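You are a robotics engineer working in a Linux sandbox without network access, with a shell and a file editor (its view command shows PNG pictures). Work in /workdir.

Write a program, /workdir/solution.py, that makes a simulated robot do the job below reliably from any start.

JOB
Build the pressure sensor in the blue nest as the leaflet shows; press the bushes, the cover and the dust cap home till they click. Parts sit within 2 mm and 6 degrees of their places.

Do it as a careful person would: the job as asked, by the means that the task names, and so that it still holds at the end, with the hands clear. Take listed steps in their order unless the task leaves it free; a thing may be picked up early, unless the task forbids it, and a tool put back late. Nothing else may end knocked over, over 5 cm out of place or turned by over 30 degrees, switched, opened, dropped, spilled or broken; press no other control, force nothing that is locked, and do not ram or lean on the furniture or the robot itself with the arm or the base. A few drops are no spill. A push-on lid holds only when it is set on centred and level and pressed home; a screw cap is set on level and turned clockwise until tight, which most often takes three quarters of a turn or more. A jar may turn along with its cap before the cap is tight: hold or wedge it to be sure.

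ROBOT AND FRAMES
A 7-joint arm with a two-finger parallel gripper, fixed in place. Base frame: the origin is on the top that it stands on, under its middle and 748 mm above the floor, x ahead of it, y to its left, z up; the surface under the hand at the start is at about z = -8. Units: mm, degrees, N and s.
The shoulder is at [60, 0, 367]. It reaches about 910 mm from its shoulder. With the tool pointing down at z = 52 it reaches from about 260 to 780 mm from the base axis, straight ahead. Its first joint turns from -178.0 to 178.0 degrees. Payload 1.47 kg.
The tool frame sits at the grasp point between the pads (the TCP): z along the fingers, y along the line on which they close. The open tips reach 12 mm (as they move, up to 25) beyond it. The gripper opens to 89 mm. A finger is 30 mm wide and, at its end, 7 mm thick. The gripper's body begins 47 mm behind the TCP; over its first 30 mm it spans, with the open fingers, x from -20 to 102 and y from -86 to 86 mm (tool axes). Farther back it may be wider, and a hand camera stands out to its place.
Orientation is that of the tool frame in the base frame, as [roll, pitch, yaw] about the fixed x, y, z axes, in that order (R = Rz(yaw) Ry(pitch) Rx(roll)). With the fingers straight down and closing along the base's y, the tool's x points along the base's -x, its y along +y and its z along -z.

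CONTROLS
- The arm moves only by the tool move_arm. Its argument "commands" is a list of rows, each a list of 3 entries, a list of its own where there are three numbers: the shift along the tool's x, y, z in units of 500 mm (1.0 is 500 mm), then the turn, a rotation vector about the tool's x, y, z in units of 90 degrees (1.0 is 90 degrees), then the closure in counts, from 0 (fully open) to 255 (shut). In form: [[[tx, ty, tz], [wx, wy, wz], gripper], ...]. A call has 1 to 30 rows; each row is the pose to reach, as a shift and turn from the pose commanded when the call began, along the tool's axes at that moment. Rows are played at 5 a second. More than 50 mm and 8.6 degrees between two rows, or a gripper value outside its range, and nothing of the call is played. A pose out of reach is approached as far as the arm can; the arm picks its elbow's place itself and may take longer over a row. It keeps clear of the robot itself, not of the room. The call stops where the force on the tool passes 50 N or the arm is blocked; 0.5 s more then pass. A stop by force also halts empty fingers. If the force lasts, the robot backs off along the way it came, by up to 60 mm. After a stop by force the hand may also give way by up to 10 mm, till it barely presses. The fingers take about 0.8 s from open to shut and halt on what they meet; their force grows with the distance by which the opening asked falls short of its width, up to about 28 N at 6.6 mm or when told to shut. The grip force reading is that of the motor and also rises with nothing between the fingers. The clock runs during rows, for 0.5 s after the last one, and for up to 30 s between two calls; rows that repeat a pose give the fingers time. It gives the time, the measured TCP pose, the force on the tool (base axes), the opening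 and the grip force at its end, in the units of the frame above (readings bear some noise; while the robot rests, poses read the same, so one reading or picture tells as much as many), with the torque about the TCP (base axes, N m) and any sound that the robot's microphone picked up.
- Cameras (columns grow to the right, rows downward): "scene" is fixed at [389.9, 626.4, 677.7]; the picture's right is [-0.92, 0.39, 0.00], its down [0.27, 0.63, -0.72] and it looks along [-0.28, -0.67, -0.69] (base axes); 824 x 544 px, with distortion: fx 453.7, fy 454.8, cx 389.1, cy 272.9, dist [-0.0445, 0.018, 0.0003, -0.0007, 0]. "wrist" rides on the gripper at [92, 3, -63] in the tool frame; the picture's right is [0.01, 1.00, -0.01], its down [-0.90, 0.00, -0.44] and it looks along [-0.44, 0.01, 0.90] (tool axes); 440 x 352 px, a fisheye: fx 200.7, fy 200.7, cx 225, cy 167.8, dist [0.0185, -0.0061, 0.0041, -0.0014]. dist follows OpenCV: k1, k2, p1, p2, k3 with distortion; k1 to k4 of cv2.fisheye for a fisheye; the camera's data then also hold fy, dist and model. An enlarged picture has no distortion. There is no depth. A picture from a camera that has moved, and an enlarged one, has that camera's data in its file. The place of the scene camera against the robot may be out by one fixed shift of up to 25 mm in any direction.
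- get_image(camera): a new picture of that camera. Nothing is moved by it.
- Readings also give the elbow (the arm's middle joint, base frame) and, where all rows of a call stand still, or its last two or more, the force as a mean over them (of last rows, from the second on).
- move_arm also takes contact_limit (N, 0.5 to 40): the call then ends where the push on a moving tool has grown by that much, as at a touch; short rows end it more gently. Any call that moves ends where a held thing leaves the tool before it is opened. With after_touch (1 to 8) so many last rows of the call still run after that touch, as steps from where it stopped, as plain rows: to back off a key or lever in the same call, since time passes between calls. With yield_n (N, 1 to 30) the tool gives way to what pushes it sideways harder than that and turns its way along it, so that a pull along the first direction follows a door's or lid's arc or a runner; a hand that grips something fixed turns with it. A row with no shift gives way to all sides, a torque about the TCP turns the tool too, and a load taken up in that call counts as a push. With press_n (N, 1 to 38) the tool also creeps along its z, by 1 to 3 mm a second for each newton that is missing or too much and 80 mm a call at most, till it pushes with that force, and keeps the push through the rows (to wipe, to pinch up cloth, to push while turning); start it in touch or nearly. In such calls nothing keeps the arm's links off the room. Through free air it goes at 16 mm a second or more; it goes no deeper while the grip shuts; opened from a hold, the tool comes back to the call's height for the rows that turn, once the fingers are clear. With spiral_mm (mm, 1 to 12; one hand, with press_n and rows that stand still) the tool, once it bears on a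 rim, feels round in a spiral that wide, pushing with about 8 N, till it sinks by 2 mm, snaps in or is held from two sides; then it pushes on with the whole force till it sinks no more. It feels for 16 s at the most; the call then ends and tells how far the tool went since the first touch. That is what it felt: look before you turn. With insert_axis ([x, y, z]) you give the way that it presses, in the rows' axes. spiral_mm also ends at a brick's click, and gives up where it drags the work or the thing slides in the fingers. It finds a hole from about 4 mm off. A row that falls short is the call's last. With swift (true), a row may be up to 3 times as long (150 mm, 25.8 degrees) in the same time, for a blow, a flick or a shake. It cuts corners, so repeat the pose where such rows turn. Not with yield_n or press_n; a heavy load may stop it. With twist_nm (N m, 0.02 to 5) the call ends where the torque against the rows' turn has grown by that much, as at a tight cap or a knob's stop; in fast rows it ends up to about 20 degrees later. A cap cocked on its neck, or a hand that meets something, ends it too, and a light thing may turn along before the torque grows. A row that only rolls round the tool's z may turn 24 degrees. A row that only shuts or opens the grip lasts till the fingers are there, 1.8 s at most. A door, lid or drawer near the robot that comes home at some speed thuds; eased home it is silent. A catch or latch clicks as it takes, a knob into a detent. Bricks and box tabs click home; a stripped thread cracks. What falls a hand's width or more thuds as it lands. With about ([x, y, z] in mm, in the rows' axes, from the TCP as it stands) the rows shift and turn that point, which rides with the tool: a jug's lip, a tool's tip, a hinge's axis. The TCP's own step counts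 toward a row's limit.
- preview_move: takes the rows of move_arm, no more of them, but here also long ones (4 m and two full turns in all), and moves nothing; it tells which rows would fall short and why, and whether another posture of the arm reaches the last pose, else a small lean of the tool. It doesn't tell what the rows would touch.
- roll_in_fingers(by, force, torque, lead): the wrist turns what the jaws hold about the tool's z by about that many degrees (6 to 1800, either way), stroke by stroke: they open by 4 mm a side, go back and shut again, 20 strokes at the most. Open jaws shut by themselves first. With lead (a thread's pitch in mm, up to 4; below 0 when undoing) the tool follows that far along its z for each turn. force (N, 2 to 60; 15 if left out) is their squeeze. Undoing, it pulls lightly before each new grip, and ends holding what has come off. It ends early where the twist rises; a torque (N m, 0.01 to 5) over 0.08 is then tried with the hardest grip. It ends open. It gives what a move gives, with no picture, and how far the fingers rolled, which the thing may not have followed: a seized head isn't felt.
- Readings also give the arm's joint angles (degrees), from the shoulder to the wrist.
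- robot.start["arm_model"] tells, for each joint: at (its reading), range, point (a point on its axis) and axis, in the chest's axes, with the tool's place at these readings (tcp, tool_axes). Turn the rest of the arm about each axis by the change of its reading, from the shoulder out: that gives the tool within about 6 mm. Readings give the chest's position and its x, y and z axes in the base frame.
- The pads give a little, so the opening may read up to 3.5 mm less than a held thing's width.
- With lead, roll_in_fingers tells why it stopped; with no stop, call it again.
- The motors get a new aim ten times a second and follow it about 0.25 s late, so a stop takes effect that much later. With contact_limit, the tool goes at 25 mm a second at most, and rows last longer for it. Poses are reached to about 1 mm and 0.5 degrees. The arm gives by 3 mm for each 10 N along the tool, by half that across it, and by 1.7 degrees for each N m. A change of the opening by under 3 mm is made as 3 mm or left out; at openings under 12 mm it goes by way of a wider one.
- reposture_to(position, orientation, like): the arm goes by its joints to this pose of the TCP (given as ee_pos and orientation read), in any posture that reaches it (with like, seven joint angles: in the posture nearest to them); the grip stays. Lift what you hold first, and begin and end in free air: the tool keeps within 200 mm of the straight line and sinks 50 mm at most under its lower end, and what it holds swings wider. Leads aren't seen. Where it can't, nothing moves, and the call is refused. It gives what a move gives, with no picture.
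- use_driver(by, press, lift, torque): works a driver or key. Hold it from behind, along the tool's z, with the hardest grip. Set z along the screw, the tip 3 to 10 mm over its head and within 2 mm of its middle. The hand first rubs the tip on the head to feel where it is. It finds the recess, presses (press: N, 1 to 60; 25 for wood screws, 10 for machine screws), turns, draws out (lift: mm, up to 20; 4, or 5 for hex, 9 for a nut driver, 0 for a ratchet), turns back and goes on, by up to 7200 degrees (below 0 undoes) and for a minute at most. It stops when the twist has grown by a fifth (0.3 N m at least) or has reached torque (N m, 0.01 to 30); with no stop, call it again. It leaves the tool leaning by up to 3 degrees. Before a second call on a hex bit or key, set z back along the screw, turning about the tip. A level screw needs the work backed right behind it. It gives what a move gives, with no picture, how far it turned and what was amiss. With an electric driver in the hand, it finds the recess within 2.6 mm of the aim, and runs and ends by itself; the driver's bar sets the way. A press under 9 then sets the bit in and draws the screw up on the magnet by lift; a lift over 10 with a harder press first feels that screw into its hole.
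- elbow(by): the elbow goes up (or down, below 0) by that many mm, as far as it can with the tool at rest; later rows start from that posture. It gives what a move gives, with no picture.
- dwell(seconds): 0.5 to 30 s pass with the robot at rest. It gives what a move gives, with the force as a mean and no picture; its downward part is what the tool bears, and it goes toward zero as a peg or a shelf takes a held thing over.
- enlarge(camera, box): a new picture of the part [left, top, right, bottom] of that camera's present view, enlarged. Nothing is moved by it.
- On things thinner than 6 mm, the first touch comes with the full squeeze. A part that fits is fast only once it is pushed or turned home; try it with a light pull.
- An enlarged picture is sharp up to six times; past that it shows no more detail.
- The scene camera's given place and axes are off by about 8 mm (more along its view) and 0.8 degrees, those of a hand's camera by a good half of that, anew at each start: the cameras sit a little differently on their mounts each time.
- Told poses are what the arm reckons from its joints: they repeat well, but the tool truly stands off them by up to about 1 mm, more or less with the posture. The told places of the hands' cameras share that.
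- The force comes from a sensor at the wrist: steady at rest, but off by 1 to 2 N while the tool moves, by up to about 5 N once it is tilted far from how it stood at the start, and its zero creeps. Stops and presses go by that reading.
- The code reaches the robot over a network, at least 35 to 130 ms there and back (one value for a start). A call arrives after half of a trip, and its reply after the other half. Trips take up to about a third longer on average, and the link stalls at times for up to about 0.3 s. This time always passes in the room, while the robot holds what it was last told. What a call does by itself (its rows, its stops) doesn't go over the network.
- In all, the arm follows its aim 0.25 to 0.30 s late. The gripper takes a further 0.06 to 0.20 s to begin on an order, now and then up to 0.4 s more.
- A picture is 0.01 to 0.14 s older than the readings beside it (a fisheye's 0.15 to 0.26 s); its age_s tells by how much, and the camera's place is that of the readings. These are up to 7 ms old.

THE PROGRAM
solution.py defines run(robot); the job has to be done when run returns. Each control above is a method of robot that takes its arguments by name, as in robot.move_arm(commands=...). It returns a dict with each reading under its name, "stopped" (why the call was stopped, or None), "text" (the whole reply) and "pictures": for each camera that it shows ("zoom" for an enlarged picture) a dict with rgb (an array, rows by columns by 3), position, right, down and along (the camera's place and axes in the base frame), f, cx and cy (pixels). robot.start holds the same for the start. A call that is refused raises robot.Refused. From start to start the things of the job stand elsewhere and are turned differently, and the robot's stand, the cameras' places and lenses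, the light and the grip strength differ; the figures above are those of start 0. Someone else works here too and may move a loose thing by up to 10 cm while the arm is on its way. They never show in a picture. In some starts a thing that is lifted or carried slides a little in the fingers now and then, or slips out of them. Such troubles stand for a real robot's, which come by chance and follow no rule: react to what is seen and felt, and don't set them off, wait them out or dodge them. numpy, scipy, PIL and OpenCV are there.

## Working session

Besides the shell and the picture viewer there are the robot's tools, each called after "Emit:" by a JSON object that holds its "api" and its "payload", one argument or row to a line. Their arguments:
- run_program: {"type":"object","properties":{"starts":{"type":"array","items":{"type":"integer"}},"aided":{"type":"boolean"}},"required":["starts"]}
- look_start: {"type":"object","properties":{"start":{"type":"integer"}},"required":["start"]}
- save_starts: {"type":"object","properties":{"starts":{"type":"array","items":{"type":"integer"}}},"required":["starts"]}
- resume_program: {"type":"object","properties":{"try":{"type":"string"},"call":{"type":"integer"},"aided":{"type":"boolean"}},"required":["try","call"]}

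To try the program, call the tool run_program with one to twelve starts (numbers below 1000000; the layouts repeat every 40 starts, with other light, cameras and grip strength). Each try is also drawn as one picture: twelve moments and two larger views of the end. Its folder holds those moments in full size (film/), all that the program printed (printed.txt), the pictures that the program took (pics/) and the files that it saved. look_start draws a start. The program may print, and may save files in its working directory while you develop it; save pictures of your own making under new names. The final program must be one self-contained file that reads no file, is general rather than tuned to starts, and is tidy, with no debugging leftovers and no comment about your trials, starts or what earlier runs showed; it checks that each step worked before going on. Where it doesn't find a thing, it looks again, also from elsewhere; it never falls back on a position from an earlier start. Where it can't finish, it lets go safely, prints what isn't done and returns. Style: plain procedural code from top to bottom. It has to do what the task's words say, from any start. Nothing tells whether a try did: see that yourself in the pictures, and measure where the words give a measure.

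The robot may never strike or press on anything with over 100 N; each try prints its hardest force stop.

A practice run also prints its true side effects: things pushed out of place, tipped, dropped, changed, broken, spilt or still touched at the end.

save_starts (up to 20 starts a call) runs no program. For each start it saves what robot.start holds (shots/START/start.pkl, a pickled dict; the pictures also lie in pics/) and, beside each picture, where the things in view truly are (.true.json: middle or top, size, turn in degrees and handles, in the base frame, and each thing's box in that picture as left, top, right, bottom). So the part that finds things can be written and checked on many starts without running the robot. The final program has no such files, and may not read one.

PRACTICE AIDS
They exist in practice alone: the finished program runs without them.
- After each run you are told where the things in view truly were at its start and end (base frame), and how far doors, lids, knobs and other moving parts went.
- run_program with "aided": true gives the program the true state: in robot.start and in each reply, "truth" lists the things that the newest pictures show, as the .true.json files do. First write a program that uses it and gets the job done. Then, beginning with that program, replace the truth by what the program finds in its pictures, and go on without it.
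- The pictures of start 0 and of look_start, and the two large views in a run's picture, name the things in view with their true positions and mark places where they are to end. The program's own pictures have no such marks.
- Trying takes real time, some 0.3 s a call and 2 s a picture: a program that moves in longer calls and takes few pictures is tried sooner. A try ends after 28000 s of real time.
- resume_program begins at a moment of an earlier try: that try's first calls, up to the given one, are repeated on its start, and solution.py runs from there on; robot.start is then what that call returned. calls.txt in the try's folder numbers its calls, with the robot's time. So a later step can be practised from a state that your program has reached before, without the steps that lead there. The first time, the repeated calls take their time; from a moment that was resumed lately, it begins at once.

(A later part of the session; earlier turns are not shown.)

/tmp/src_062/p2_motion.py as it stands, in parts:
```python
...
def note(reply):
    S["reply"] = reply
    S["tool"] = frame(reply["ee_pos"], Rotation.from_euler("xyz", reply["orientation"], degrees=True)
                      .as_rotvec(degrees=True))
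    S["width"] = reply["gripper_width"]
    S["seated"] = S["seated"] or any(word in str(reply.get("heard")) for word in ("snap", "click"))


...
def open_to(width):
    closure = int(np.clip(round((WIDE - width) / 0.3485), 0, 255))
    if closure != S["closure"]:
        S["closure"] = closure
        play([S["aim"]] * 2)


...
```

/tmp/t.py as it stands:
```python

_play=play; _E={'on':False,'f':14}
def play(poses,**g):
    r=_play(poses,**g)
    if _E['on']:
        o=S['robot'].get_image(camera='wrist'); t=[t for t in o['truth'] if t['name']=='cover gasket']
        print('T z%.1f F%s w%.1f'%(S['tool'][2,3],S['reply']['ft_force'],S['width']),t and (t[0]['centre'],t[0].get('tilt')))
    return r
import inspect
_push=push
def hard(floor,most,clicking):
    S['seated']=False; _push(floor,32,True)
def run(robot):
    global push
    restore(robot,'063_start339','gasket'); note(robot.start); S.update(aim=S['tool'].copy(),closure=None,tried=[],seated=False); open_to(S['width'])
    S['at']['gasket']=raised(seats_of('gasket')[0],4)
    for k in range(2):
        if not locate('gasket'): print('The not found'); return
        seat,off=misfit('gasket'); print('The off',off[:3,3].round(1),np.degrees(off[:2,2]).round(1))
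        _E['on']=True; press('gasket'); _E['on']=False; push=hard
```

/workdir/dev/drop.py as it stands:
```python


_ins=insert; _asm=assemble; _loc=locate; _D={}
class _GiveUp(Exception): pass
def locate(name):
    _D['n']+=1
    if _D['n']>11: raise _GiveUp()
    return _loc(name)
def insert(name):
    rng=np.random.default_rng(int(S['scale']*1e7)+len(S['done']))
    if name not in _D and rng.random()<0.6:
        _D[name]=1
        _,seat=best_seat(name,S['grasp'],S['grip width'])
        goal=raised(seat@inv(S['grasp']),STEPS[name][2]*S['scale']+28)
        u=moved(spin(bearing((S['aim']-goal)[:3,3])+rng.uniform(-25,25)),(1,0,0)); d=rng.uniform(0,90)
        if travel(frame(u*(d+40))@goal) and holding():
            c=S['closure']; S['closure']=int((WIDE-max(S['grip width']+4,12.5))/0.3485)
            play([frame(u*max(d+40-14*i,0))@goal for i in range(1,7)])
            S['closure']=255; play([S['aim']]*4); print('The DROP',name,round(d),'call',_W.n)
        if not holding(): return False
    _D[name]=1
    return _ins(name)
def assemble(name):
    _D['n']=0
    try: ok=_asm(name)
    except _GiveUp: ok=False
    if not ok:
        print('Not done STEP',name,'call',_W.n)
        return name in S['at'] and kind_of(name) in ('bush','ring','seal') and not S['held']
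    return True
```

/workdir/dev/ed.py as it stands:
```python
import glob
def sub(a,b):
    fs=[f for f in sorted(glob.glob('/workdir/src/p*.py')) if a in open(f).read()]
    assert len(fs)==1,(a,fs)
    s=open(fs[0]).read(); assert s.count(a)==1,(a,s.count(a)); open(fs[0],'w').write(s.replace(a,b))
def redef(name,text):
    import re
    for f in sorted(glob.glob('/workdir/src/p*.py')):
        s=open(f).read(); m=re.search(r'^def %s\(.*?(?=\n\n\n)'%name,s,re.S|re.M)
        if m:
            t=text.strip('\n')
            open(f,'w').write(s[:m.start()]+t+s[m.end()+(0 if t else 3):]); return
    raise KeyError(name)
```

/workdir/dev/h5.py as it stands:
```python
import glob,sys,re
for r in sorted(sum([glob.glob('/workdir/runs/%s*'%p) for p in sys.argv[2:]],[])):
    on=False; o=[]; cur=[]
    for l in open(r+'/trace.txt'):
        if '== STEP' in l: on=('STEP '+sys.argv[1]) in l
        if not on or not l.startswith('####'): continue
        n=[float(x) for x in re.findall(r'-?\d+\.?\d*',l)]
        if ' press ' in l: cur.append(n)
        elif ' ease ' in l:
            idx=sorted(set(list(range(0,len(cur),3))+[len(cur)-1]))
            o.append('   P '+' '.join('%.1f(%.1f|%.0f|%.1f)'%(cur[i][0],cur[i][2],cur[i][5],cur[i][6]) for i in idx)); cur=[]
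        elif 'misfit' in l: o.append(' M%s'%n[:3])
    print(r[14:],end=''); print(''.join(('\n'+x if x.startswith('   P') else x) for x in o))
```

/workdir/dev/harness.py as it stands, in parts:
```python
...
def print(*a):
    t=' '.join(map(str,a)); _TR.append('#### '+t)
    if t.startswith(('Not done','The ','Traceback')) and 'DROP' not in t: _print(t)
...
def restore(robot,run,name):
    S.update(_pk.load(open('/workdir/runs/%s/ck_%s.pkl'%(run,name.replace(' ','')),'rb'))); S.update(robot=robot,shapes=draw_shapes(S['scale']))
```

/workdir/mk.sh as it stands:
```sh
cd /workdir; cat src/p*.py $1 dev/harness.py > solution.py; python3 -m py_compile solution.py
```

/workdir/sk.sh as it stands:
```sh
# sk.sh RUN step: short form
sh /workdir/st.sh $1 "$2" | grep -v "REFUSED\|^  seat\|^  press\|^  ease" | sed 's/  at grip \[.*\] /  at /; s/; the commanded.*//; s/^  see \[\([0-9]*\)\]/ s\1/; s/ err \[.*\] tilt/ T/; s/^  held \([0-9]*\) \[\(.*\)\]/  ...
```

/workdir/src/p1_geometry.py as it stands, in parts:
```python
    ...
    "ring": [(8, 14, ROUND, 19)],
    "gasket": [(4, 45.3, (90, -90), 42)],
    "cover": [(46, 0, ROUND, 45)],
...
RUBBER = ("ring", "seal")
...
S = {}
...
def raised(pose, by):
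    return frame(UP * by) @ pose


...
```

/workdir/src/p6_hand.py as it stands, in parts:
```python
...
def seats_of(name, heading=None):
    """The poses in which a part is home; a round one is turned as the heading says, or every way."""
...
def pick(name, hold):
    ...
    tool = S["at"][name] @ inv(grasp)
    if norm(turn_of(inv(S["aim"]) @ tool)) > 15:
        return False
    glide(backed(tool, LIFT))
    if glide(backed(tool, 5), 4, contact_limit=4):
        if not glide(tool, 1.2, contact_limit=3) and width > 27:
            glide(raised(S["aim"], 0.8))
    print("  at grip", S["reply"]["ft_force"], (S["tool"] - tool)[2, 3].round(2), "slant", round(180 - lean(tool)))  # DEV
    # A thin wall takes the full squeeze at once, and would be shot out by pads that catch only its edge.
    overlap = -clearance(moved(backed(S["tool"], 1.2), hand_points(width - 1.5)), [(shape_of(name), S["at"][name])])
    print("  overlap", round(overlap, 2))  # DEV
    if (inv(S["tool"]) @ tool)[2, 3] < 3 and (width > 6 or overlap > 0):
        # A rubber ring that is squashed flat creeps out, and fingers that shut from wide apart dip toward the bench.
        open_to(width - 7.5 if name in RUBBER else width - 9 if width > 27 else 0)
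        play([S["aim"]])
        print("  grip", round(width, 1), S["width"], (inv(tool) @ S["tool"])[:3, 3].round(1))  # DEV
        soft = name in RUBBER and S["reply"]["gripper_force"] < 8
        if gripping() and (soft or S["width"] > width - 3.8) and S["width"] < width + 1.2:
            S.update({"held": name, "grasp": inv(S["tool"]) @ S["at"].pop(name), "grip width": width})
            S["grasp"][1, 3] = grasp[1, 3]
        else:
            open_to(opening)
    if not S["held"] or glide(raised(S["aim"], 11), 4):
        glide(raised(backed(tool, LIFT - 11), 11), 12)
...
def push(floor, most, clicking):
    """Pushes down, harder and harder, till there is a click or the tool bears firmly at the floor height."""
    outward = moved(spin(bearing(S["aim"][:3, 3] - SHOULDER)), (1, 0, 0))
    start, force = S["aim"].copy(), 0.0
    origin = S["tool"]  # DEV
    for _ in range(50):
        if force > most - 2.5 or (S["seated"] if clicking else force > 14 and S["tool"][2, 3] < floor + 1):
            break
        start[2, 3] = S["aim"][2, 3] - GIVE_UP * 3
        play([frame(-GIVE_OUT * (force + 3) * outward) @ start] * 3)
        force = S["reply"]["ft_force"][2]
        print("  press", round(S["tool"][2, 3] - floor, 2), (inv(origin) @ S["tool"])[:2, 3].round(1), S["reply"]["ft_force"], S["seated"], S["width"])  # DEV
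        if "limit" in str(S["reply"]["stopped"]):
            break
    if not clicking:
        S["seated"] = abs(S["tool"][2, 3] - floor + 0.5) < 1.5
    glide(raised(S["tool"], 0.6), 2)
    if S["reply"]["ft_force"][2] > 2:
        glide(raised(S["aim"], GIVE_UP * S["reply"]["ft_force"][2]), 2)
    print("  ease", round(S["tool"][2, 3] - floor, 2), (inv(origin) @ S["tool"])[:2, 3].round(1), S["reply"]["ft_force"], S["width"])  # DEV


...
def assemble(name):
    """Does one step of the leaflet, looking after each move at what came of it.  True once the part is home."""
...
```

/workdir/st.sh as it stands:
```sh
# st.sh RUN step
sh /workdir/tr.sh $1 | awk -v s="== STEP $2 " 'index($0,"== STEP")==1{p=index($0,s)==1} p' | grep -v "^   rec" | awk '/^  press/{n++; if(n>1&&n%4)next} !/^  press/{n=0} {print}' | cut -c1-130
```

Emit:
{"api": "resume_program", "payload": {
  "try": "runs/063_start339",
  "call": 713,
  "aided": true
}}

```text
start 339: the program ran to its end; ended at 1671 s after 27 calls; force stops 0; side effects: none; picture: runs/064_start339/film.png
truly, at the start (base frame, mm): open housing middle [235.0, 102.0, 10.0], turned -20.0 degrees; contact block middle [425.0, -40.0, 7.0], turned 25.0 degrees; circuit board middle [504.0, -157.0, 13.0], turned -31.0 degrees; gel ring middle [480.0, -251.0, 17.0], turned -36.0 degrees; cover gasket middle [589.0, -240.0, 15.0], turned -39.0 degrees; stem seal middle [521.0, -280.0, 15.0], turned -46.0 degrees; stem cover middle [167.0, 279.0, 21.0], turned 80.0 degrees; flanged bush middle [392.0, 37.0, 6.0], turned -150.0 degrees; flanged bush middle [624.0, -390.0, 6.0], turned -167.0 degrees; dust cap middle [698.0, -217.0, 6.0], turned 109.0 degrees; leaflet middle [507.0, 173.0, 130.0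], turned -47.0 degrees; kitting board middle [503.0, -215.0, 7.0], turned -36.0 degrees
truly, at the end (base frame, mm): open housing middle [304.0, -51.0, 23.0], turned -49.0 degrees; contact block middle [299.0, -55.0, 32.0], turned -49.0 degrees; circuit board middle [318.0, -39.0, 38.0], turned -49.0 degrees; gel ring middle [318.0, -39.0, 36.0], turned 35.0 degrees; cover gasket middle [316.0, 35.0, 10.0], turned 103.0 degrees; stem seal middle [521.0, -281.0, 15.0], turned -46.0 degrees; stem cover middle [167.0, 279.0, 21.0], turned 80.0 degrees; flanged bush middle [287.0, -12.0, 20.0], turned 150.0 degrees; flanged bush middle [340.0, -73.0, 20.0], turned 174.0 degrees; dust cap middle [698.0, -217.0, 6.0], turned 109.0 degrees; leaflet middle [507.0, 173.0, 130.0], turned -47.0 degrees; kitting board middle [503.0, -215.0, 7.0], turned -36.0 degrees
The off [ 58.  -50.9 -18.2] [  5.2 -12.4]
The off [ 57.9 -51.1 -18.1] [  4.9 -12.4]
real 128 cpu 63
```

```bash
cd /workdir; grep "#### T\|see " runs/064*/trace.txt | sed 's/#### //'
```

```text
  see [0] 0.58 lean 0.0 err [ -1.5 -78.   22.6] tilt 166
  see [1] 0.79 lean 0.0 err [ -1.5 -78.   22.6] tilt 166
  see [3] 0.9 lean 13.9 err [ 0.6 -0.8 -0. ] tilt 166
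  see [4] 0.9 lean 13.6 err [-0.4 -0.4  0.4] tilt 166
The off [ 58.  -50.9 -18.2] [  5.2 -12.4]
  see [5] 0.55 lean 0.0 err [ -1.5 -78.   18.6] tilt 166
  see [6] 0.8 lean 0.0 err [ -1.5 -78.   18.6] tilt 166
  see [8] 0.9 lean 13.9 err [ 0.7 -0.3 -1.1] tilt 166
  see [9] 0.89 lean 13.4 err [-0.1 -0.3  0.4] tilt 166
The off [ 57.9 -51.1 -18.1] [  4.9 -12.4]
```

```bash
cd /workdir && python3 - <<'E'
s=open('/tmp/t.py').read()
s=s[:s.index("    for k in range(2):")]+'''    print('The result',assemble('gasket'))
_press=press
def press(name):
    global push
    _E['n']=_E.get('n',0)+1
    if _E['n']>3: raise KeyError('enough')
    _E['on']=True; _press(name); _E['on']=False
    if _E['n']==2: push=hard
'''
open('/tmp/t.py','w').write(s)
E
sh mk.sh /tmp/t.py
```

```text
(no output)
```

Emit:
{"api": "resume_program", "payload": {
  "try": "runs/063_start339",
  "call": 713,
  "aided": true
}}

```text
start 339: the program ran to its end; ended at 1999 s after 293 calls; force stops 0; side effects: none; picture: runs/065_start339/film.png
truly, at the start (base frame, mm): open housing middle [235.0, 102.0, 10.0], turned -20.0 degrees; contact block middle [425.0, -40.0, 7.0], turned 25.0 degrees; circuit board middle [504.0, -157.0, 13.0], turned -31.0 degrees; gel ring middle [480.0, -251.0, 17.0], turned -36.0 degrees; cover gasket middle [589.0, -240.0, 15.0], turned -39.0 degrees; stem seal middle [521.0, -280.0, 15.0], turned -46.0 degrees; stem cover middle [167.0, 279.0, 21.0], turned 80.0 degrees; flanged bush middle [392.0, 37.0, 6.0], turned -150.0 degrees; flanged bush middle [624.0, -390.0, 6.0], turned -167.0 degrees; dust cap middle [698.0, -217.0, 6.0], turned 109.0 degrees; leaflet middle [507.0, 173.0, 130.0], turned -47.0 degrees; kitting board middle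 [503.0, -215.0, 7.0], turned -36.0 degrees
truly, at the end (base frame, mm): open housing middle [304.0, -51.0, 23.0], turned -49.0 degrees; contact block middle [299.0, -55.0, 32.0], turned -49.0 degrees; circuit board middle [318.0, -39.0, 38.0], turned -49.0 degrees; gel ring middle [318.0, -39.0, 36.0], turned 35.0 degrees; cover gasket middle [313.0, -43.0, 28.0], turned 131.0 degrees; stem seal middle [521.0, -281.0, 15.0], turned -46.0 degrees; stem cover middle [167.0, 279.0, 21.0], turned 80.0 degrees; flanged bush middle [287.0, -12.0, 20.0], turned 150.0 degrees; flanged bush middle [340.0, -73.0, 20.0], turned 174.0 degrees; dust cap middle [698.0, -217.0, 6.0], turned 109.0 degrees; leaflet middle [507.0, 173.0, 130.0], turned -47.0 degrees; kitting board middle [503.0, -215.0, 7.0], turned -36.0 degrees
Traceback (most recent call last):
  File "solution.py", line 1753, in run
    try: _run(_W(robot))
         ~~~~^^^^^^^^^^^
  File "solution.py", line 1711, in run
    print('The result',assemble('gasket'))
                       ~~~~~~~~^^^^^^^^^^
  File "solution.py", line 1771, in assemble
    return _assemble(name)
  File "solution.py", line 1635, in assemble
    press(name)
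    ~~~~~^^^^^^
  File "solution.py", line 1716, in press
    if _E['n']>3: raise KeyError('enough')
                  ^^^^^^^^^^^^^^^^^^^^^^^^
KeyError: 'enough'

real 694 cpu 124
```

```bash
cd /workdir; grep "#### T \|see \|misfit" runs/065*/trace.txt | sed 's/#### //'
```

```text
  see [0] 0.59 lean 0.0 err [ -1.5 -78.   22.6] tilt 166
  see [1] 0.81 lean 0.0 err [ -1.5 -78.   22.6] tilt 166
  see [3] 0.89 lean 13.9 err [ 0.7 -0.8 -0.1] tilt 166
  see [4] 0.89 lean 13.3 err [-0.1 -0.5  0.3] tilt 166
gasket misfit [ 77.1 -18.3  32.1] t 1636.1
  see [5] 0.91 lean 14.3 err [-0.1  0.4 -0.3] tilt 166
  see [9] 0.92 lean 1.5 err [-0.3 -0.4  0.4] tilt 178
gasket misfit [0.2 7.8 1.5] t 1676.4
T z145.5 F[-0.5, 0.2, 0.4] w46.1 ([314.0, -42.0, 36.0], 178)
T z65.9 F[-0.8, 0.6, 0.8] w46.1 ([314.0, -42.0, 36.0], 178)
T z64.7 F[-0.8, 0.5, 0.5] w46.1 ([314.0, -42.0, 36.0], 178)
T z61.2 F[-1.1, 1.0, 0.6] w46.1 ([314.0, -43.0, 36.0], 179)
T z60.7 F[-0.2, 0.8, 2.4] w46.4 ([314.0, -43.0, 36.0], 179)
T z60.6 F[-0.9, 1.0, 4.2] w46.4 ([314.0, -43.0, 36.0], 179)
T z60.3 F[-0.3, 2.1, 6.3] w46.4 ([314.0, -43.0, 35.0], 179)
T z59.8 F[-0.6, 2.1, 7.9] w46.8 ([314.0, -43.0, 35.0], 178)
T z59.1 F[-0.6, 2.0, 8.7] w46.8 ([314.0, -43.0, 35.0], 178)
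T z56.9 F[-0.6, -0.3, 6.6] w46.8 ([313.0, -43.0, 34.0], 175)
T z56.7 F[-0.9, 2.0, 9.4] w47.3 ([313.0, -43.0, 34.0], 175)
T z54.4 F[0.0, 0.4, 5.9] w46.8 ([313.0, -43.0, 33.0], 171)
T z53.9 F[-1.4, 1.2, 6.8] w46.8 ([313.0, -43.0, 33.0], 170)
T z53.4 F[-1.8, 1.0, 9.4] w47.3 ([313.0, -43.0, 32.0], 170)
T z53.4 F[-0.8, 1.9, 9.8] w47.3 ([313.0, -43.0, 32.0], 170)
T z53.1 F[-1.5, -0.1, 12.4] w47.3 ([313.0, -43.0, 32.0], 170)
T z52.8 F[-2.3, -0.3, 14.7] w47.9 ([313.0, -43.0, 32.0], 170)
T z53.9 F[-0.9, 2.4, 2.8] w46.1 ([313.0, -44.0, 33.0], 169)
T z54.8 F[-1.2, 0.7, 0.8] w46.1 ([314.0, -44.0, 33.0], 169)
T z54.7 F[-1.2, 0.4, 0.7] w50.8 ([314.0, -44.0, 33.0], 169)
T z66.8 F[-0.8, 0.7, 0.7] w51.2 ([314.0, -44.0, 33.0], 169)
T z85.3 F[-0.6, 0.7, 0.4] w51.2 ([314.0, -44.0, 33.0], 169)
  see [12] 0.76 lean 10.3 err [ 0.7 -0.2  1. ] tilt 169
gasket misfit [ 1.1  5.3 10.3] t 1719.4
  see [16] 0.75 lean 10.4 err [0.7 0.  0.7] tilt 169
gasket misfit [ 1.   5.2 10.4] t 1782.6
T z145.1 F[-0.7, 0.5, 0.2] w46.1 ([314.0, -44.0, 33.0], 169)
T z66.7 F[-0.6, 0.3, 0.5] w46.1 ([314.0, -44.0, 33.0], 169)
T z65.4 F[-0.8, 0.7, 0.8] w46.1 ([314.0, -44.0, 33.0], 169)
T z62.1 F[-0.4, 0.2, 0.1] w46.1 ([315.0, -44.0, 33.0], 169)
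T z60.7 F[-1.0, 0.5, 0.7] w46.1 ([315.0, -44.0, 33.0], 169)
T z59.8 F[-0.7, 0.7, 0.8] w46.1 ([315.0, -44.0, 33.0], 169)
T z58.8 F[-0.8, 0.4, 0.4] w46.1 ([315.0, -44.0, 33.0], 169)
T z57.6 F[-0.8, 0.7, 0.5] w46.1 ([315.0, -44.0, 33.0], 168)
T z56.6 F[-1.1, 0.6, 0.2] w46.1 ([315.0, -44.0, 33.0], 168)
T z55.5 F[-0.7, 0.7, 0.1] w46.1 ([315.0, -44.0, 33.0], 168)
T z54.5 F[-0.8, 0.4, 0.4] w46.1 ([315.0, -44.0, 33.0], 168)
T z53.8 F[-1.0, 0.6, 1.7] w46.1 ([315.0, -44.0, 33.0], 168)
T z53.6 F[-1.0, 0.7, 3.3] w46.4 ([316.0, -44.0, 33.0], 168)
T z53.1 F[-0.2, 0.9, 4.7] w46.4 ([316.0, -45.0, 33.0], 168)
T z52.9 F[-0.4, -0.1, 5.8] w46.4 ([316.0, -45.0, 33.0], 168)
T z51.2 F[-0.6, -0.6, 3.3] w46.8 ([331.0, -62.0, 49.0], 94)
T z51.0 F[-0.9, -0.2, 6.1] w46.8 ([331.0, -61.0, 49.0], 95)
T z50.7 F[-0.7, -0.8, 8.3] w47.3 ([331.0, -62.0, 49.0], 94)
T z50.3 F[-0.2, 0.2, 10.8] w47.6 ([331.0, -62.0, 49.0], 93)
T z50.2 F[-0.7, -1.5, 11.6] w47.6 ([331.0, -62.0, 49.0], 93)
T z50.1 F[-0.9, -2.4, 14.4] w47.9 ([331.0, -62.0, 49.0], 92)
T z50.8 F[-0.8, 0.9, 3.2] w46.4 ([331.0, -61.0, 49.0], 94)
T z51.8 F[-0.8, 0.6, 0.4] w46.4 ([329.0, -59.0, 49.0], 102)
T z52.0 F[-0.5, 0.4, 0.7] w51.2 ([317.0, -46.0, 33.0], 167)
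T z64.3 F[-0.3, 0.5, 0.2] w51.2 ([317.0, -46.0, 33.0], 168)
T z86.3 F[-1.0, 1.1, 0.5] w51.2 ([317.0, -46.0, 33.0], 168)
  see [19] 0.84 lean 12.2 err [ 0.3 -0.1  0.3] tilt 168
gasket misfit [ 4.4  4.8 12.2] t 1849.3
  see [21] 0.91 lean 11.8 err [0.6 0.5 0.5] tilt 168
  see [24] 0.99 lean 0.3 err [ 0.7 -1.3  0.3] tilt 180
  see [25] 0.98 lean 0.0 err [ 0.6 -0.9  0.2] tilt 180
gasket misfit [222.4 -28.4  36.9] t 1900.3
  see [26] 0.98 lean 0.0 err [ 0.8 -0.4  0.2] tilt 180
  see [30] 0.96 lean 1.9 err [0.2 0.  0.5] tilt 178
gasket misfit [0.1 7.9 1.9] t 1940.2
T z145.7 F[-0.8, 0.7, 0.4] w46.1 ([314.0, -43.0, 36.0], 178)
T z65.9 F[-0.7, 0.4, 0.1] w46.1 ([314.0, -43.0, 36.0], 178)
T z65.1 F[-0.8, 0.6, 0.4] w46.1 ([314.0, -43.0, 36.0], 178)
T z61.3 F[-1.1, 0.7, 0.9] w46.1 ([314.0, -43.0, 36.0], 180)
T z61.0 F[-1.5, 0.7, 3.2] w46.1 ([314.0, -43.0, 36.0], 180)
T z61.0 F[-0.8, 1.3, 3.4] w46.1 ([314.0, -43.0, 36.0], 180)
T z60.8 F[-1.5, 1.5, 6.3] w46.1 ([314.0, -43.0, 36.0], 180)
T z60.8 F[-0.9, 1.0, 8.5] w46.4 ([314.0, -43.0, 35.0], 180)
T z60.5 F[-0.9, 2.4, 11.4] w46.8 ([314.0, -43.0, 35.0], 180)
T z60.1 F[-0.1, 2.0, 13.2] w47.3 ([314.0, -43.0, 35.0], 180)
T z59.7 F[-0.2, 2.2, 13.0] w47.3 ([314.0, -43.0, 35.0], 180)
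T z59.2 F[-1.0, 2.0, 15.4] w47.6 ([314.0, -43.0, 34.0], 179)
T z58.2 F[-0.4, 1.5, 15.5] w47.3 ([314.0, -43.0, 33.0], 179)
T z56.8 F[-0.3, 1.7, 14.4] w47.3 ([314.0, -43.0, 32.0], 180)
T z56.3 F[-0.6, 0.9, 15.5] w47.3 ([314.0, -43.0, 31.0], 179)
T z54.7 F[-0.5, 1.6, 14.1] w47.3 ([314.0, -43.0, 30.0], 180)
T z54.2 F[-0.8, 0.7, 15.5] w47.3 ([314.0, -43.0, 29.0], 179)
T z53.4 F[-1.0, 0.9, 17.0] w47.6 ([314.0, -43.0, 28.0], 180)
T z53.1 F[-0.5, 1.4, 19.1] w47.6 ([314.0, -43.0, 28.0], 180)
T z53.1 F[-1.0, 2.9, 23.0] w47.3 ([314.0, -43.0, 28.0], 180)
T z53.0 F[-2.1, 1.1, 26.0] w47.6 ([314.0, -43.0, 28.0], 180)
T z52.9 F[-1.7, 1.6, 28.6] w47.9 ([314.0, -43.0, 28.0], 180)
T z52.9 F[-1.4, 1.9, 28.3] w47.9 ([314.0, -43.0, 28.0], 180)
T z52.7 F[-2.3, 1.8, 31.9] w48.5 ([314.0, -43.0, 28.0], 180)
T z54.2 F[-0.8, 0.3, 0.7] w45.2 ([314.0, -43.0, 28.0], 180)
T z54.2 F[-0.6, 0.6, 0.1] w51.2 ([313.0, -43.0, 28.0], 180)
T z66.0 F[-1.1, 0.6, 0.1] w51.2 ([313.0, -43.0, 28.0], 180)
T z85.1 F[-1.3, 0.4, 0.2] w51.2 ([313.0, -43.0, 28.0], 180)
  see [33] 0.92 lean 0.1 err [ 0.8 -0.1  1.2] tilt 180
gasket misfit [0.3 0.6 0.5] t 1996.8
```

```bash
cd /workdir && python3 - <<'E'
exec(open('/workdir/dev/ed.py').read())
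sub('''"gasket": [(4, 45.3, (90, -90), 42)],''','''"gasket": [(8, 39, (90, -90), 42), (4, 45.3, (90, -90), 42)],''')
E
cat > /tmp/t.py <<'E'

def run(robot):
    restore(robot,'063_start339','gasket'); note(robot.start); S.update(aim=S['tool'].copy(),closure=None,tried=[],seated=False); open_to(S['width'])
    S['at']['gasket']=raised(seats_of('gasket')[0],4)
    print('The result',assemble('gasket'))
E
sh mk.sh /tmp/t.py
```

```text
(no output)
```

Emit:
{"api": "resume_program", "payload": {
  "try": "runs/063_start339",
  "call": 713,
  "aided": true
}}

```text
start 339: the program ran to its end; ended at 1748 s after 85 calls; force stops 0; side effects: none; picture: runs/066_start339/film.png
truly, at the start (base frame, mm): open housing middle [235.0, 102.0, 10.0], turned -20.0 degrees; contact block middle [425.0, -40.0, 7.0], turned 25.0 degrees; circuit board middle [504.0, -157.0, 13.0], turned -31.0 degrees; gel ring middle [480.0, -251.0, 17.0], turned -36.0 degrees; cover gasket middle [589.0, -240.0, 15.0], turned -39.0 degrees; stem seal middle [521.0, -280.0, 15.0], turned -46.0 degrees; stem cover middle [167.0, 279.0, 21.0], turned 80.0 degrees; flanged bush middle [392.0, 37.0, 6.0], turned -150.0 degrees; flanged bush middle [624.0, -390.0, 6.0], turned -167.0 degrees; dust cap middle [698.0, -217.0, 6.0], turned 109.0 degrees; leaflet middle [507.0, 173.0, 130.0], turned -47.0 degrees; kitting board middle [503.0, -215.0, 7.0], turned -36.0 degrees
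truly, at the end (base frame, mm): open housing middle [303.0, -51.0, 23.0], turned -49.0 degrees; contact block middle [299.0, -55.0, 32.0], turned -49.0 degrees; circuit board middle [317.0, -39.0, 38.0], turned -49.0 degrees; gel ring middle [318.0, -39.0, 36.0], turned 35.0 degrees; cover gasket middle [313.0, -43.0, 29.0], turned 131.0 degrees; stem seal middle [521.0, -281.0, 15.0], turned -46.0 degrees; stem cover middle [167.0, 279.0, 21.0], turned 80.0 degrees; flanged bush middle [287.0, -12.0, 20.0], turned 149.0 degrees; flanged bush middle [340.0, -73.0, 20.0], turned 174.0 degrees; dust cap middle [698.0, -217.0, 6.0], turned 109.0 degrees; leaflet middle [507.0, 173.0, 130.0], turned -47.0 degrees; kitting board middle [503.0, -215.0, 7.0], turned -36.0 degrees
The result True
real 255 cpu 54
```

```bash
cd /workdir; python3 dev/h5.py gasket 066; grep "overlap\|####    !" runs/066*/trace.txt
```

```text
066_start339 M[77.1, -18.1, 32.2] M[0.4, 7.0, 4.1]
   P 4.4(-1.3|2|40.0) 3.0(-0.6|8|40.5) 1.8(-1.3|12|40.5) 1.0(-1.4|16|40.0)
   P 5.8(-0.1|4|44.9) 5.2(-0.1|9|45.2) 4.0(0.6|16|46.1) 1.2(0.5|16|46.1) 0.6(0.5|16|46.1) M[0.3, 1.1, 0.5]
####   overlap 0.88
####    ! 57 [310.5, -42.3, 60.3] stopped in row 5: the held thing left the tool; the commanded pose is now the measured one None
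```

```bash
cd /workdir && python3 - <<'E'
exec(open('/workdir/dev/ed.py').read())
sub('''        if force > most - 2.5 or (S["seated"] if clicking else force > 14 and S["tool"][2, 3] < floor + 1):
''','''        firm = 14 + 10 * max(S["tool"][2, 3] - floor + 0.3, 0)
        if force > most - 2.5 or (S["seated"] if clicking else force > firm):
''')
sub('''    # A thin wall takes the full squeeze at once, and would be shot out by pads that catch only its edge.
''','''    # A rubber ring that is squashed flat creeps out, and fingers that shut from wide apart dip toward the bench.
    shut = width - 7.5 if name in RUBBER else width - 9 if width > 27 else 0
    # Pads that snap shut on the very edge of a part would drive it into what it lies on.
''')
sub('''and (width > 6 or overlap > 0):
        # A rubber ring that is squashed flat creeps out, and fingers that shut from wide apart dip toward the bench.
        open_to(width - 7.5 if name in RUBBER else width - 9 if width > 27 else 0)
''','''and (shut or overlap > 0):
        open_to(shut)
''')
E
sh mk.sh dev/drop.py && grep -n "^def pick" -A38 src/p6_hand.py | tail -22
```

```text
231-    print("  at grip", S["reply"]["ft_force"], (S["tool"] - tool)[2, 3].round(2), "slant", round(180 - lean(tool)))  # DEV
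232-    # A rubber ring that is squashed flat creeps out, and fingers that shut from wide apart dip toward the bench.
233-    shut = width - 7.5 if name in RUBBER else width - 9 if width > 27 else 0
234-    # Pads that snap shut on the very edge of a part would drive it into what it lies on.
235-    overlap = -clearance(moved(backed(S["tool"], 1.2), hand_points(width - 1.5)), [(shape_of(name), S["at"][name])])
236-    print("  overlap", round(overlap, 2))  # DEV
237-    if (inv(S["tool"]) @ tool)[2, 3] < 3 and (shut or overlap > 0):
238-        open_to(shut)
239-        play([S["aim"]])
240-        print("  grip", round(width, 1), S["width"], (inv(tool) @ S["tool"])[:3, 3].round(1))  # DEV
241-        soft = name in RUBBER and S["reply"]["gripper_force"] < 8
242-        if gripping() and (soft or S["width"] > width - 3.8) and S["width"] < width + 1.2:
243-            S.update({"held": name, "grasp": inv(S["tool"]) @ S["at"].pop(name), "grip width": width})
244-            S["grasp"][1, 3] = grasp[1, 3]
245-        else:
246-            open_to(opening)
247-    if not S["held"] or glide(raised(S["aim"], 11), 4):
248-        glide(raised(backed(tool, LIFT - 11), 11), 12)
249-    return bool(S["held"])
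250-
251-
252-def let_go():
```

Emit:
{"api": "run_program", "payload": {
  "starts": [362,365,367,370,372,375,378,382,384,391],
  "aided": true
}}

```text
start 362: the program ran to its end; ended at 2138 s after 991 calls; force stops 0; side effects: none; picture: runs/067_start362/film.png
truly, at the start (base frame, mm): open housing middle [253.0, 123.0, 7.0], turned 142.0 degrees; contact block middle [376.0, 357.0, 3.0], turned -164.0 degrees; circuit board middle [755.0, 319.0, 1.0], turned 167.0 degrees; gel ring middle [565.0, 207.0, 14.0], turned 2.0 degrees; cover gasket middle [644.0, 280.0, 11.0], turned -161.0 degrees; stem seal middle [616.0, 209.0, 11.0], turned 8.0 degrees; stem cover middle [162.0, 357.0, 18.0], turned 10.0 degrees; flanged bush middle [349.0, 76.0, 3.0], turned -177.0 degrees; flanged bush middle [634.0, 102.0, 3.0], turned 147.0 degrees; dust cap middle [386.0, 165.0, 2.0], turned 31.0 degrees; kitting board middle [561.0, 251.0, 3.0], turned 2.0 degrees; leaflet middle [385.0, 574.0, 127.0], turned 0.0 degrees
truly, at the end (base frame, mm): open housing middle [291.0, 250.0, 19.0], turned -1.0 degrees; cover gasket middle [291.0, 263.0, 25.0], turned 178.0 degrees; stem seal middle [310.0, 280.0, 49.0], turned -134.0 degrees; stem cover middle [291.0, 263.0, 51.0], turned -1.0 degrees; flanged bush middle [332.0, 262.0, 16.0], turned 158.0 degrees; flanged bush middle [250.0, 264.0, 16.0], turned -180.0 degrees; dust cap middle [291.0, 263.0, 70.0], turned 90.0 degrees; leaflet middle [385.0, 574.0, 127.0], turned 0.0 degrees; kitting board middle [563.0, 249.0, 3.0], turned 3.0 degrees
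Not done STEP seal call 929
The sensor is built.
real 3849 cpu 922

start 365: the program ran to its end; ended at 1441 s after 798 calls; force stops 0; side effects: none; picture: runs/067_start365/film.png
truly, at the start (base frame, mm): open housing middle [357.0, 8.0, 7.0], turned -169.0 degrees; contact block middle [446.0, -483.0, 3.0], turned 62.0 degrees; circuit board middle [319.0, -388.0, 2.0], turned -36.0 degrees; gel ring middle [502.0, -400.0, 13.0], turned -62.0 degrees; cover gasket middle [597.0, -432.0, 11.0], turned 129.0 degrees; stem seal middle [526.0, -443.0, 11.0], turned -81.0 degrees; stem cover middle [251.0, 87.0, 17.0], turned 127.0 degrees; flanged bush middle [769.0, -275.0, 3.0], turned -114.0 degrees; flanged bush middle [275.0, -283.0, 3.0], turned -158.0 degrees; dust cap middle [551.0, -384.0, 10.0], turned 144.0 degrees; leaflet middle [578.0, 113.0, 127.0], turned -47.0 degrees
truly, at the end (base frame, mm): open housing middle [352.0, -162.0, 19.0], turned -51.0 degrees; cover gasket middle [362.0, -154.0, 24.0], turned 130.0 degrees; stem seal middle [363.0, -154.0, 51.0], turned -56.0 degrees; stem cover middle [362.0, -154.0, 49.0], turned -51.0 degrees; flanged bush middle [387.0, -185.0, 16.0], turned -138.0 degrees; flanged bush middle [337.0, -124.0, 16.0], turned -156.0 degrees; dust cap middle [362.0, -154.0, 67.0], turned 154.0 degrees; leaflet middle [578.0, 113.0, 127.0], turned -47.0 degrees; kitting board middle [538.0, -378.0, 3.0], turned -62.0 degrees
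The sensor is built.
real 2870 cpu 491

start 367: the program ran to its end; ended at 446 s after 244 calls; force stops 0; side effects: none; picture: runs/067_start367/film.png
truly, at the start (base frame, mm): open housing middle [267.0, 420.0, 12.0], turned -98.0 degrees; contact block middle [409.0, 395.0, 9.0], turned -98.0 degrees; circuit board middle [693.0, 141.0, 7.0], turned 33.0 degrees; gel ring middle [597.0, 245.0, 19.0], turned -5.0 degrees; cover gasket middle [679.0, 314.0, 17.0], turned 13.0 degrees; stem seal middle [647.0, 240.0, 17.0], turned 155.0 degrees; stem cover middle [190.0, 244.0, 23.0], turned -100.0 degrees; flanged bush middle [607.0, 385.0, 8.0], turned 120.0 degrees; flanged bush middle [665.0, 18.0, 8.0], turned 26.0 degrees; dust cap middle [768.0, 436.0, 8.0], turned 7.0 degrees
truly, at the end (base frame, mm): open housing middle [355.0, 254.0, 24.0], turned -2.0 degrees; contact block middle [409.0, 395.0, 9.0], turned -98.0 degrees; circuit board middle [693.0, 141.0, 7.0], turned 33.0 degrees; gel ring middle [597.0, 245.0, 19.0], turned -5.0 degrees; cover gasket middle [679.0, 314.0, 17.0], turned 13.0 degrees; stem seal middle [647.0, 240.0, 17.0], turned 155.0 degrees; stem cover middle [190.0, 244.0, 23.0], turned -100.0 degrees; flanged bush middle [450.0, 263.0, 6.0], turned 15.0 degrees; flanged bush middle [396.0, 265.0, 22.0], turned 69.0 degrees; dust cap middle [768.0, 436.0, 8.0], turned 7.0 degrees; kitting board middle [599.0, 287.0, 9.0], turned -5.0 degrees; leaflet middle [407.0, 604.0, 132.0], turned 3.0 degrees
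Not done STEP bush 2 call 234
Not done: the bush 2 could not be fitted. Still to be fitted: bush 2, block, board, ring, gasket, cover, seal, cap.
real 922 cpu 167

start 370: the program ran to its end; ended at 2321 s after 1139 calls; force stops 0; side effects: none; picture: runs/067_start370/film.png
truly, at the start (base frame, mm): open housing middle [250.0, 152.0, 9.0], turned 47.0 degrees; contact block middle [406.0, -223.0, 6.0], turned -27.0 degrees; circuit board middle [469.0, 120.0, 4.0], turned -141.0 degrees; gel ring middle [593.0, -147.0, 16.0], turned -59.0 degrees; cover gasket middle [704.0, -175.0, 14.0], turned -43.0 degrees; stem seal middle [620.0, -191.0, 14.0], turned -75.0 degrees; stem cover middle [286.0, 340.0, 20.0], turned 115.0 degrees; flanged bush middle [375.0, 144.0, 5.0], turned -82.0 degrees; flanged bush middle [461.0, -250.0, 5.0], turned -86.0 degrees; dust cap middle [535.0, -75.0, 13.0], turned -35.0 degrees; kitting board middle [629.0, -122.0, 5.0], turned -59.0 degrees
truly, at the end (base frame, mm): open housing middle [395.0, -14.0, 22.0], turned -47.0 degrees; cover gasket middle [405.0, -4.0, 27.0], turned -47.0 degrees; stem seal middle [404.0, -4.0, 55.0], turned -61.0 degrees; stem cover middle [405.0, -4.0, 53.0], turned -46.0 degrees; flanged bush middle [376.0, 26.0, 19.0], turned 128.0 degrees; flanged bush middle [433.0, -35.0, 19.0], turned -64.0 degrees; dust cap middle [405.0, -4.0, 72.0], turned 41.0 degrees; kitting board middle [630.0, -122.0, 5.0], turned -58.0 degrees; leaflet middle [671.0, 239.0, 129.0], turned -42.0 degrees
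The sensor is built.
real 4234 cpu 977

start 372: the program ran to its end; ended at 2767 s after 1544 calls; force stops 0; side effects: none; picture: runs/067_start372/film.png
truly, at the start (base frame, mm): open housing middle [237.0, 386.0, 5.0], turned -156.0 degrees; contact block middle [406.0, 31.0, 2.0], turned 53.0 degrees; circuit board middle [477.0, 416.0, 0.0], turned -22.0 degrees; gel ring middle [597.0, 260.0, 11.0], turned -2.0 degrees; cover gasket middle [673.0, 330.0, 10.0], turned -18.0 degrees; stem seal middle [646.0, 258.0, 10.0], turned -164.0 degrees; stem cover middle [0.0, 388.0, 15.0], turned -168.0 degrees; flanged bush middle [172.0, 177.0, 1.0], turned 90.0 degrees; flanged bush middle [331.0, 104.0, 1.0], turned -169.0 degrees; dust cap middle [769.0, 315.0, 1.0], turned 88.0 degrees; kitting board middle [597.0, 301.0, 2.0], turned -2.0 degrees; leaflet middle [320.0, 583.0, 125.0], turned 7.0 degrees
truly, at the end (base frame, mm): open housing middle [302.0, 266.0, 17.0], turned 2.0 degrees; cover gasket middle [301.0, 278.0, 22.0], turned 2.0 degrees; stem seal middle [301.0, 278.0, 49.0], turned 150.0 degrees; stem cover middle [301.0, 278.0, 47.0], turned -178.0 degrees; flanged bush middle [262.0, 277.0, 14.0], turned 91.0 degrees; flanged bush middle [341.0, 280.0, 14.0], turned -155.0 degrees; dust cap middle [301.0, 278.0, 65.0], turned 105.0 degrees; leaflet middle [320.0, 583.0, 125.0], turned 7.0 degrees; kitting board middle [597.0, 301.0, 2.0], turned -2.0 degrees
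The sensor is built.
real 4754 cpu 1099

start 375: the program ran to its end; ended at 1701 s after 875 calls; force stops 0; side effects: none; picture: runs/067_start375/film.png
truly, at the start (base frame, mm): open housing middle [330.0, -149.0, 3.0], turned -84.0 degrees; contact block middle [127.0, -256.0, 0.0], turned -109.0 degrees; circuit board middle [433.0, -294.0, -2.0], turned 94.0 degrees; gel ring middle [218.0, -622.0, 9.0], turned -61.0 degrees; cover gasket middle [314.0, -651.0, 7.0], turned 125.0 degrees; stem seal middle [241.0, -663.0, 7.0], turned 116.0 degrees; stem cover middle [217.0, 43.0, 13.0], turned 8.0 degrees; flanged bush middle [163.0, -285.0, -1.0], turned 93.0 degrees; flanged bush middle [158.0, -412.0, -1.0], turned 152.0 degrees; dust cap middle [197.0, -515.0, 6.0], turned 160.0 degrees; leaflet middle [601.0, -293.0, 124.0], turned -95.0 degrees
truly, at the end (base frame, mm): open housing middle [264.0, -303.0, 14.0], turned -85.0 degrees; cover gasket middle [276.0, -302.0, 20.0], turned 95.0 degrees; stem seal middle [277.0, -302.0, 45.0], turned 136.0 degrees; stem cover middle [276.0, -302.0, 43.0], turned -85.0 degrees; flanged bush middle [273.0, -264.0, 12.0], turned -172.0 degrees; flanged bush middle [280.0, -339.0, 12.0], turned -153.0 degrees; dust cap middle [276.0, -302.0, 60.0], turned 43.0 degrees; leaflet middle [601.0, -293.0, 124.0], turned -95.0 degrees; kitting board middle [252.0, -602.0, 0.0], turned -61.0 degrees
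The sensor is built.
real 3286 cpu 600

start 378: the program ran to its end; ended at 1619 s after 866 calls; force stops 0; side effects: none; picture: runs/067_start378/film.png
truly, at the start (base frame, mm): open housing middle [87.0, 461.0, 11.0], turned 151.0 degrees; contact block middle [535.0, 6.0, 8.0], turned -56.0 degrees; circuit board middle [715.0, 353.0, 6.0], turned -68.0 degrees; gel ring middle [569.0, 198.0, 17.0], turned 3.0 degrees; cover gasket middle [641.0, 264.0, 15.0], turned -164.0 degrees; stem seal middle [616.0, 200.0, 15.0], turned 167.0 degrees; stem cover middle [125.0, 265.0, 21.0], turned -29.0 degrees; flanged bush middle [641.0, 22.0, 7.0], turned 158.0 degrees; flanged bush middle [611.0, 122.0, 7.0], turned 157.0 degrees; dust cap middle [569.0, 342.0, 7.0], turned -48.0 degrees; kitting board middle [565.0, 237.0, 7.0], turned 3.0 degrees
truly, at the end (base frame, mm): open housing middle [330.0, 235.0, 22.0], turned -5.0 degrees; cover gasket middle [331.0, 247.0, 27.0], turned 175.0 degrees; stem seal middle [331.0, 247.0, 53.0], turned -162.0 degrees; stem cover middle [331.0, 248.0, 51.0], turned -5.0 degrees; flanged bush middle [368.0, 244.0, 19.0], turned 152.0 degrees; flanged bush middle [293.0, 251.0, 19.0], turned -139.0 degrees; dust cap middle [331.0, 248.0, 68.0], turned 112.0 degrees; leaflet middle [457.0, 504.0, 132.0], turned -11.0 degrees; kitting board middle [567.0, 239.0, 7.0], turned 3.0 degrees
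The sensor is built.
real 3202 cpu 604

start 382: the program ran to its end; ended at 1779 s after 911 calls; force stops 0; side effects: none; picture: runs/067_start382/film.png
truly, at the start (base frame, mm): open housing middle [350.0, 91.0, 4.0], turned 126.0 degrees; contact block middle [441.0, -108.0, 0.0], turned -5.0 degrees; circuit board middle [118.0, -336.0, -1.0], turned -81.0 degrees; gel ring middle [299.0, -383.0, 10.0], turned -105.0 degrees; cover gasket middle [349.0, -481.0, 8.0], turned 72.0 degrees; stem seal middle [287.0, -431.0, 8.0], turned -100.0 degrees; stem cover middle [437.0, 290.0, 14.0], turned -3.0 degrees; flanged bush middle [381.0, -131.0, 0.0], turned 21.0 degrees; flanged bush middle [292.0, -597.0, 0.0], turned -11.0 degrees; dust cap middle [351.0, -432.0, 7.0], turned -122.0 degrees; kitting board middle [341.0, -391.0, 0.0], turned -105.0 degrees; leaflet middle [601.0, -196.0, 124.0], turned -85.0 degrees
truly, at the end (base frame, mm): open housing middle [259.0, -102.0, 16.0], turned -88.0 degrees; cover gasket middle [271.0, -102.0, 21.0], turned -88.0 degrees; stem seal middle [271.0, -102.0, 48.0], turned -69.0 degrees; stem cover middle [272.0, -102.0, 47.0], turned 92.0 degrees; flanged bush middle [270.0, -62.0, 13.0], turned -116.0 degrees; flanged bush middle [273.0, -142.0, 13.0], turned -54.0 degrees; dust cap middle [272.0, -102.0, 65.0], turned 30.0 degrees; leaflet middle [601.0, -196.0, 124.0], turned -85.0 degrees; kitting board middle [342.0, -392.0, 0.0], turned -104.0 degrees
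The sensor is built.
real 3419 cpu 662

start 384: the program ran to its end; ended at 2030 s after 999 calls; force stops 0; side effects: none; picture: runs/067_start384/film.png
truly, at the start (base frame, mm): open housing middle [298.0, 129.0, 9.0], turned -50.0 degrees; contact block middle [320.0, -168.0, 5.0], turned 136.0 degrees; circuit board middle [464.0, -85.0, 12.0], turned -82.0 degrees; gel ring middle [520.0, -198.0, 16.0], turned -56.0 degrees; cover gasket middle [628.0, -219.0, 13.0], turned 132.0 degrees; stem seal middle [550.0, -241.0, 13.0], turned -77.0 degrees; stem cover middle [203.0, 274.0, 20.0], turned -157.0 degrees; flanged bush middle [533.0, -316.0, 4.0], turned 137.0 degrees; flanged bush middle [633.0, -123.0, 4.0], turned 140.0 degrees; dust cap middle [569.0, 38.0, 4.0], turned 52.0 degrees; leaflet middle [653.0, 203.0, 128.0], turned -49.0 degrees
truly, at the end (base frame, mm): open housing middle [372.0, -12.0, 21.0], turned -43.0 degrees; cover gasket middle [382.0, -2.0, 27.0], turned -43.0 degrees; stem seal middle [382.0, -3.0, 56.0], turned 136.0 degrees; stem cover middle [382.0, -2.0, 54.0], turned -43.0 degrees; flanged bush middle [413.0, -31.0, 18.0], turned 116.0 degrees; flanged bush middle [351.0, 27.0, 18.0], turned 178.0 degrees; dust cap middle [382.0, -2.0, 73.0], turned 54.0 degrees; kitting board middle [557.0, -170.0, 5.0], turned -56.0 degrees; leaflet middle [653.0, 203.0, 128.0], turned -49.0 degrees
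The sensor is built.
real 3833 cpu 862

start 391: the program ran to its end; ended at 732 s after 388 calls; force stops 0; side effects: none; picture: runs/067_start391/film.png
truly, at the start (base frame, mm): open housing middle [133.0, 322.0, 4.0], turned -90.0 degrees; contact block middle [539.0, 418.0, 1.0], turned 154.0 degrees; circuit board middle [236.0, 360.0, -1.0], turned 12.0 degrees; gel ring middle [566.0, 245.0, 11.0], turned -5.0 degrees; cover gasket middle [659.0, 318.0, 9.0], turned -6.0 degrees; stem seal middle [620.0, 242.0, 9.0], turned -35.0 degrees; stem cover middle [23.0, 349.0, 16.0], turned -11.0 degrees; flanged bush middle [513.0, 300.0, 9.0], turned -86.0 degrees; flanged bush middle [765.0, 214.0, 0.0], turned 55.0 degrees; dust cap middle [468.0, 77.0, -1.0], turned -38.0 degrees; leaflet middle [357.0, 579.0, 124.0], turned 7.0 degrees
truly, at the end (base frame, mm): open housing middle [319.0, 252.0, 17.0], turned 5.0 degrees; contact block middle [320.0, 245.0, 28.0], turned 6.0 degrees; circuit board middle [236.0, 360.0, -1.0], turned 12.0 degrees; gel ring middle [566.0, 245.0, 11.0], turned -5.0 degrees; cover gasket middle [659.0, 318.0, 9.0], turned -6.0 degrees; stem seal middle [620.0, 242.0, 9.0], turned -35.0 degrees; stem cover middle [23.0, 349.0, 16.0], turned -11.0 degrees; flanged bush middle [275.0, 262.0, 14.0], turned -135.0 degrees; flanged bush middle [360.0, 270.0, 14.0], turned 100.0 degrees; dust cap middle [468.0, 77.0, -1.0], turned -38.0 degrees; kitting board middle [568.0, 290.0, 1.0], turned -5.0 degrees; leaflet middle [357.0, 579.0, 124.0], turned 7.0 degrees
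Not done STEP block call 358
Not done: the block could not be fitted. Still to be fitted: block, board, ring, gasket, cover, seal, cap.
real 1543 cpu 294
```

```bash
cd /workdir; grep -c DROP runs/067*/trace.txt | cut -d: -f2 | tr '\n' ' '; echo; sh sk.sh 067_start367 "bush 2" | cut -c1-420; sh sk.sh 067_start391 block | cut -c1-520; sh sk.sh 067_start362 seal | cut -c1-300
```

```text
6 4 2 7 6 5 4 5 6 3 
== STEP bush 2 call 188; s50 0.93 lean 0.0 T 0
M [313.9 -12.8 0. ] t 317.4; s51 0.93 lean 0.0 T 0; at 0.06 slant 0; overlap 0.82; grip 16.2 16.0;The DROP bush 2 49 call 205;LOST bush 2 0.0 [320. 269. 54.]; s52 0.46 lean 0.1 T 0; s53 0.28 lean 0.1 T 0; s55 0.8 lean 85.2 T 81; s56 0.87 lean 82.4 T 81
M [107.3 4. 82.4] t 403.7; s57 0.74 lean 81.5 T 81; at 0.27 slant 42; overlap 1.18; grip 16.2 14.8;Not done STEP bush 2 call 234;Not done: the bush 2 could not be fitted. Still to be fitted: bush 2, block, board, ring, gasket, cover, seal, cap.;
== STEP block call 312; s72 0.94 lean 0.0 T 0
M [279.2 -26.5 31.4] t 581.4; s73 0.94 lean 0.0 T 0; at -0.07 slant 0; overlap 1.31; grip 25.7 25.7;The DROP block 34 call 329;LOST block 0.0 [318. 246. 53.]; s74 0.4 lean 0.1 T 0; s75 0.39 lean 0.1 T 0; s77 0.96 lean 0.5 T 0; s78 0.97 lean 0.0 T 0
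M [ 75.8 -13.7 68.5] t 687.1; s79 0.97 lean 0.0 T 0; at 0.43 slant 20; overlap 1.02; grip 10.7 10.9;Not done STEP block call 358;Not done: the block could not be fitted. Still to be fitted: block, board, ring, gasket, cover, seal, cap.;
== STEP seal call 760; s169 1.0 lean 0.0 T 0
M [329.6 -41. 0. ] t 1659.3; s170 1.0 lean 0.0 T 0; at -0.41 slant 0; overlap 0.46; grip 24.8 24.4; ! 776 [316.7, 270.2, 126.4] None thud;The DROP seal 70 call 777;LOST seal 0.0 [317. 270. 103.]; s171 0.53 lean 0.1 T 0; s172 0.87 lean 0.1 T 0; s174 1.0 lean 0.0 T 0; s175 1.0 lean 0.0 T 0
M [179.2 -48.4 0. ] t 1730.1; s176 1.0 lean 0.0 T 0; at 1.1 slant 0; overlap 0.71; grip 24.8 17.9; h177 [ 0.54 0.12 -0.04 0. 0.02 -0.19] 0.97; h178 [-0. -0.01 0.04 -0.03 0.11 -0.07] 0.97; down (0, 0) [ -0.11 -0.29 -25.05] [ 0.3 0.1 -0.1] [0.5, 0.9, 0.3]; s180 0.99 lean 25.0 T 25
M [ 0.6 20.4 25.1] t 1772.8; s182 0.99 lean 25.1 T 25; at 0.2 slant 25; overlap 0.71; grip 24.8 23.7; h183 [-6.38 -1.19 3.09 0.3 -1.67 0.12] 0.54; h184 [-0.1 -0.01 -0.05 0.16 0.35 -0.1 ] 0.47; down (0, 0) [ 0.8 0.3 -19.98] [ 0.2 0.1 -0.1] [0.6, 0.9, 0.8]; s186 1.0 lean 29.8 T 85
M [ 8.9 13.6 29.8] t 1817.9; s188 0.39 lean 29.8 T 85; s190 1.0 lean 29.9 T 85
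M [ 8. 14. 29.9] t 1849.7; s191 0.49 lean 29.9 T 85; s193 1.0 lean 29.5 T 85
M [ 8.1 13.2 29.5] t 1879.0; s195 0.93 lean 34.8 T 85; s197 1.0 lean 28.2 T 85
M [ 8.1 14. 28.2] t 1907.7; s198 0.97 lean 25.0 T 85; at 0.22 slant 25; overlap 0.89; grip 24.8 18.5;LOST seal 17.6 [287. 258. 112.]; s199 0.65 lean 24.9 T 180; s200 0.6 lean 24.9 T 180; s202 0.94 lean 0.0 T 180; s203 1.0 lean 0.1 T 180
M [24.1 -4.6 0.1] t 1970.8; drag None; s205 1.0 lean 0.3 T 180
M [23.8 -4.6 0.3] t 1988.9; drag None; s207 1.0 lean 0.3 T 180
M [24. -4.9 0.3] t 2005.6; drag None; s209 1.0 lean 0.3 T 180
M [24. -4.8 0.3] t 2022.7; drag None;Not done STEP seal call 929;
```

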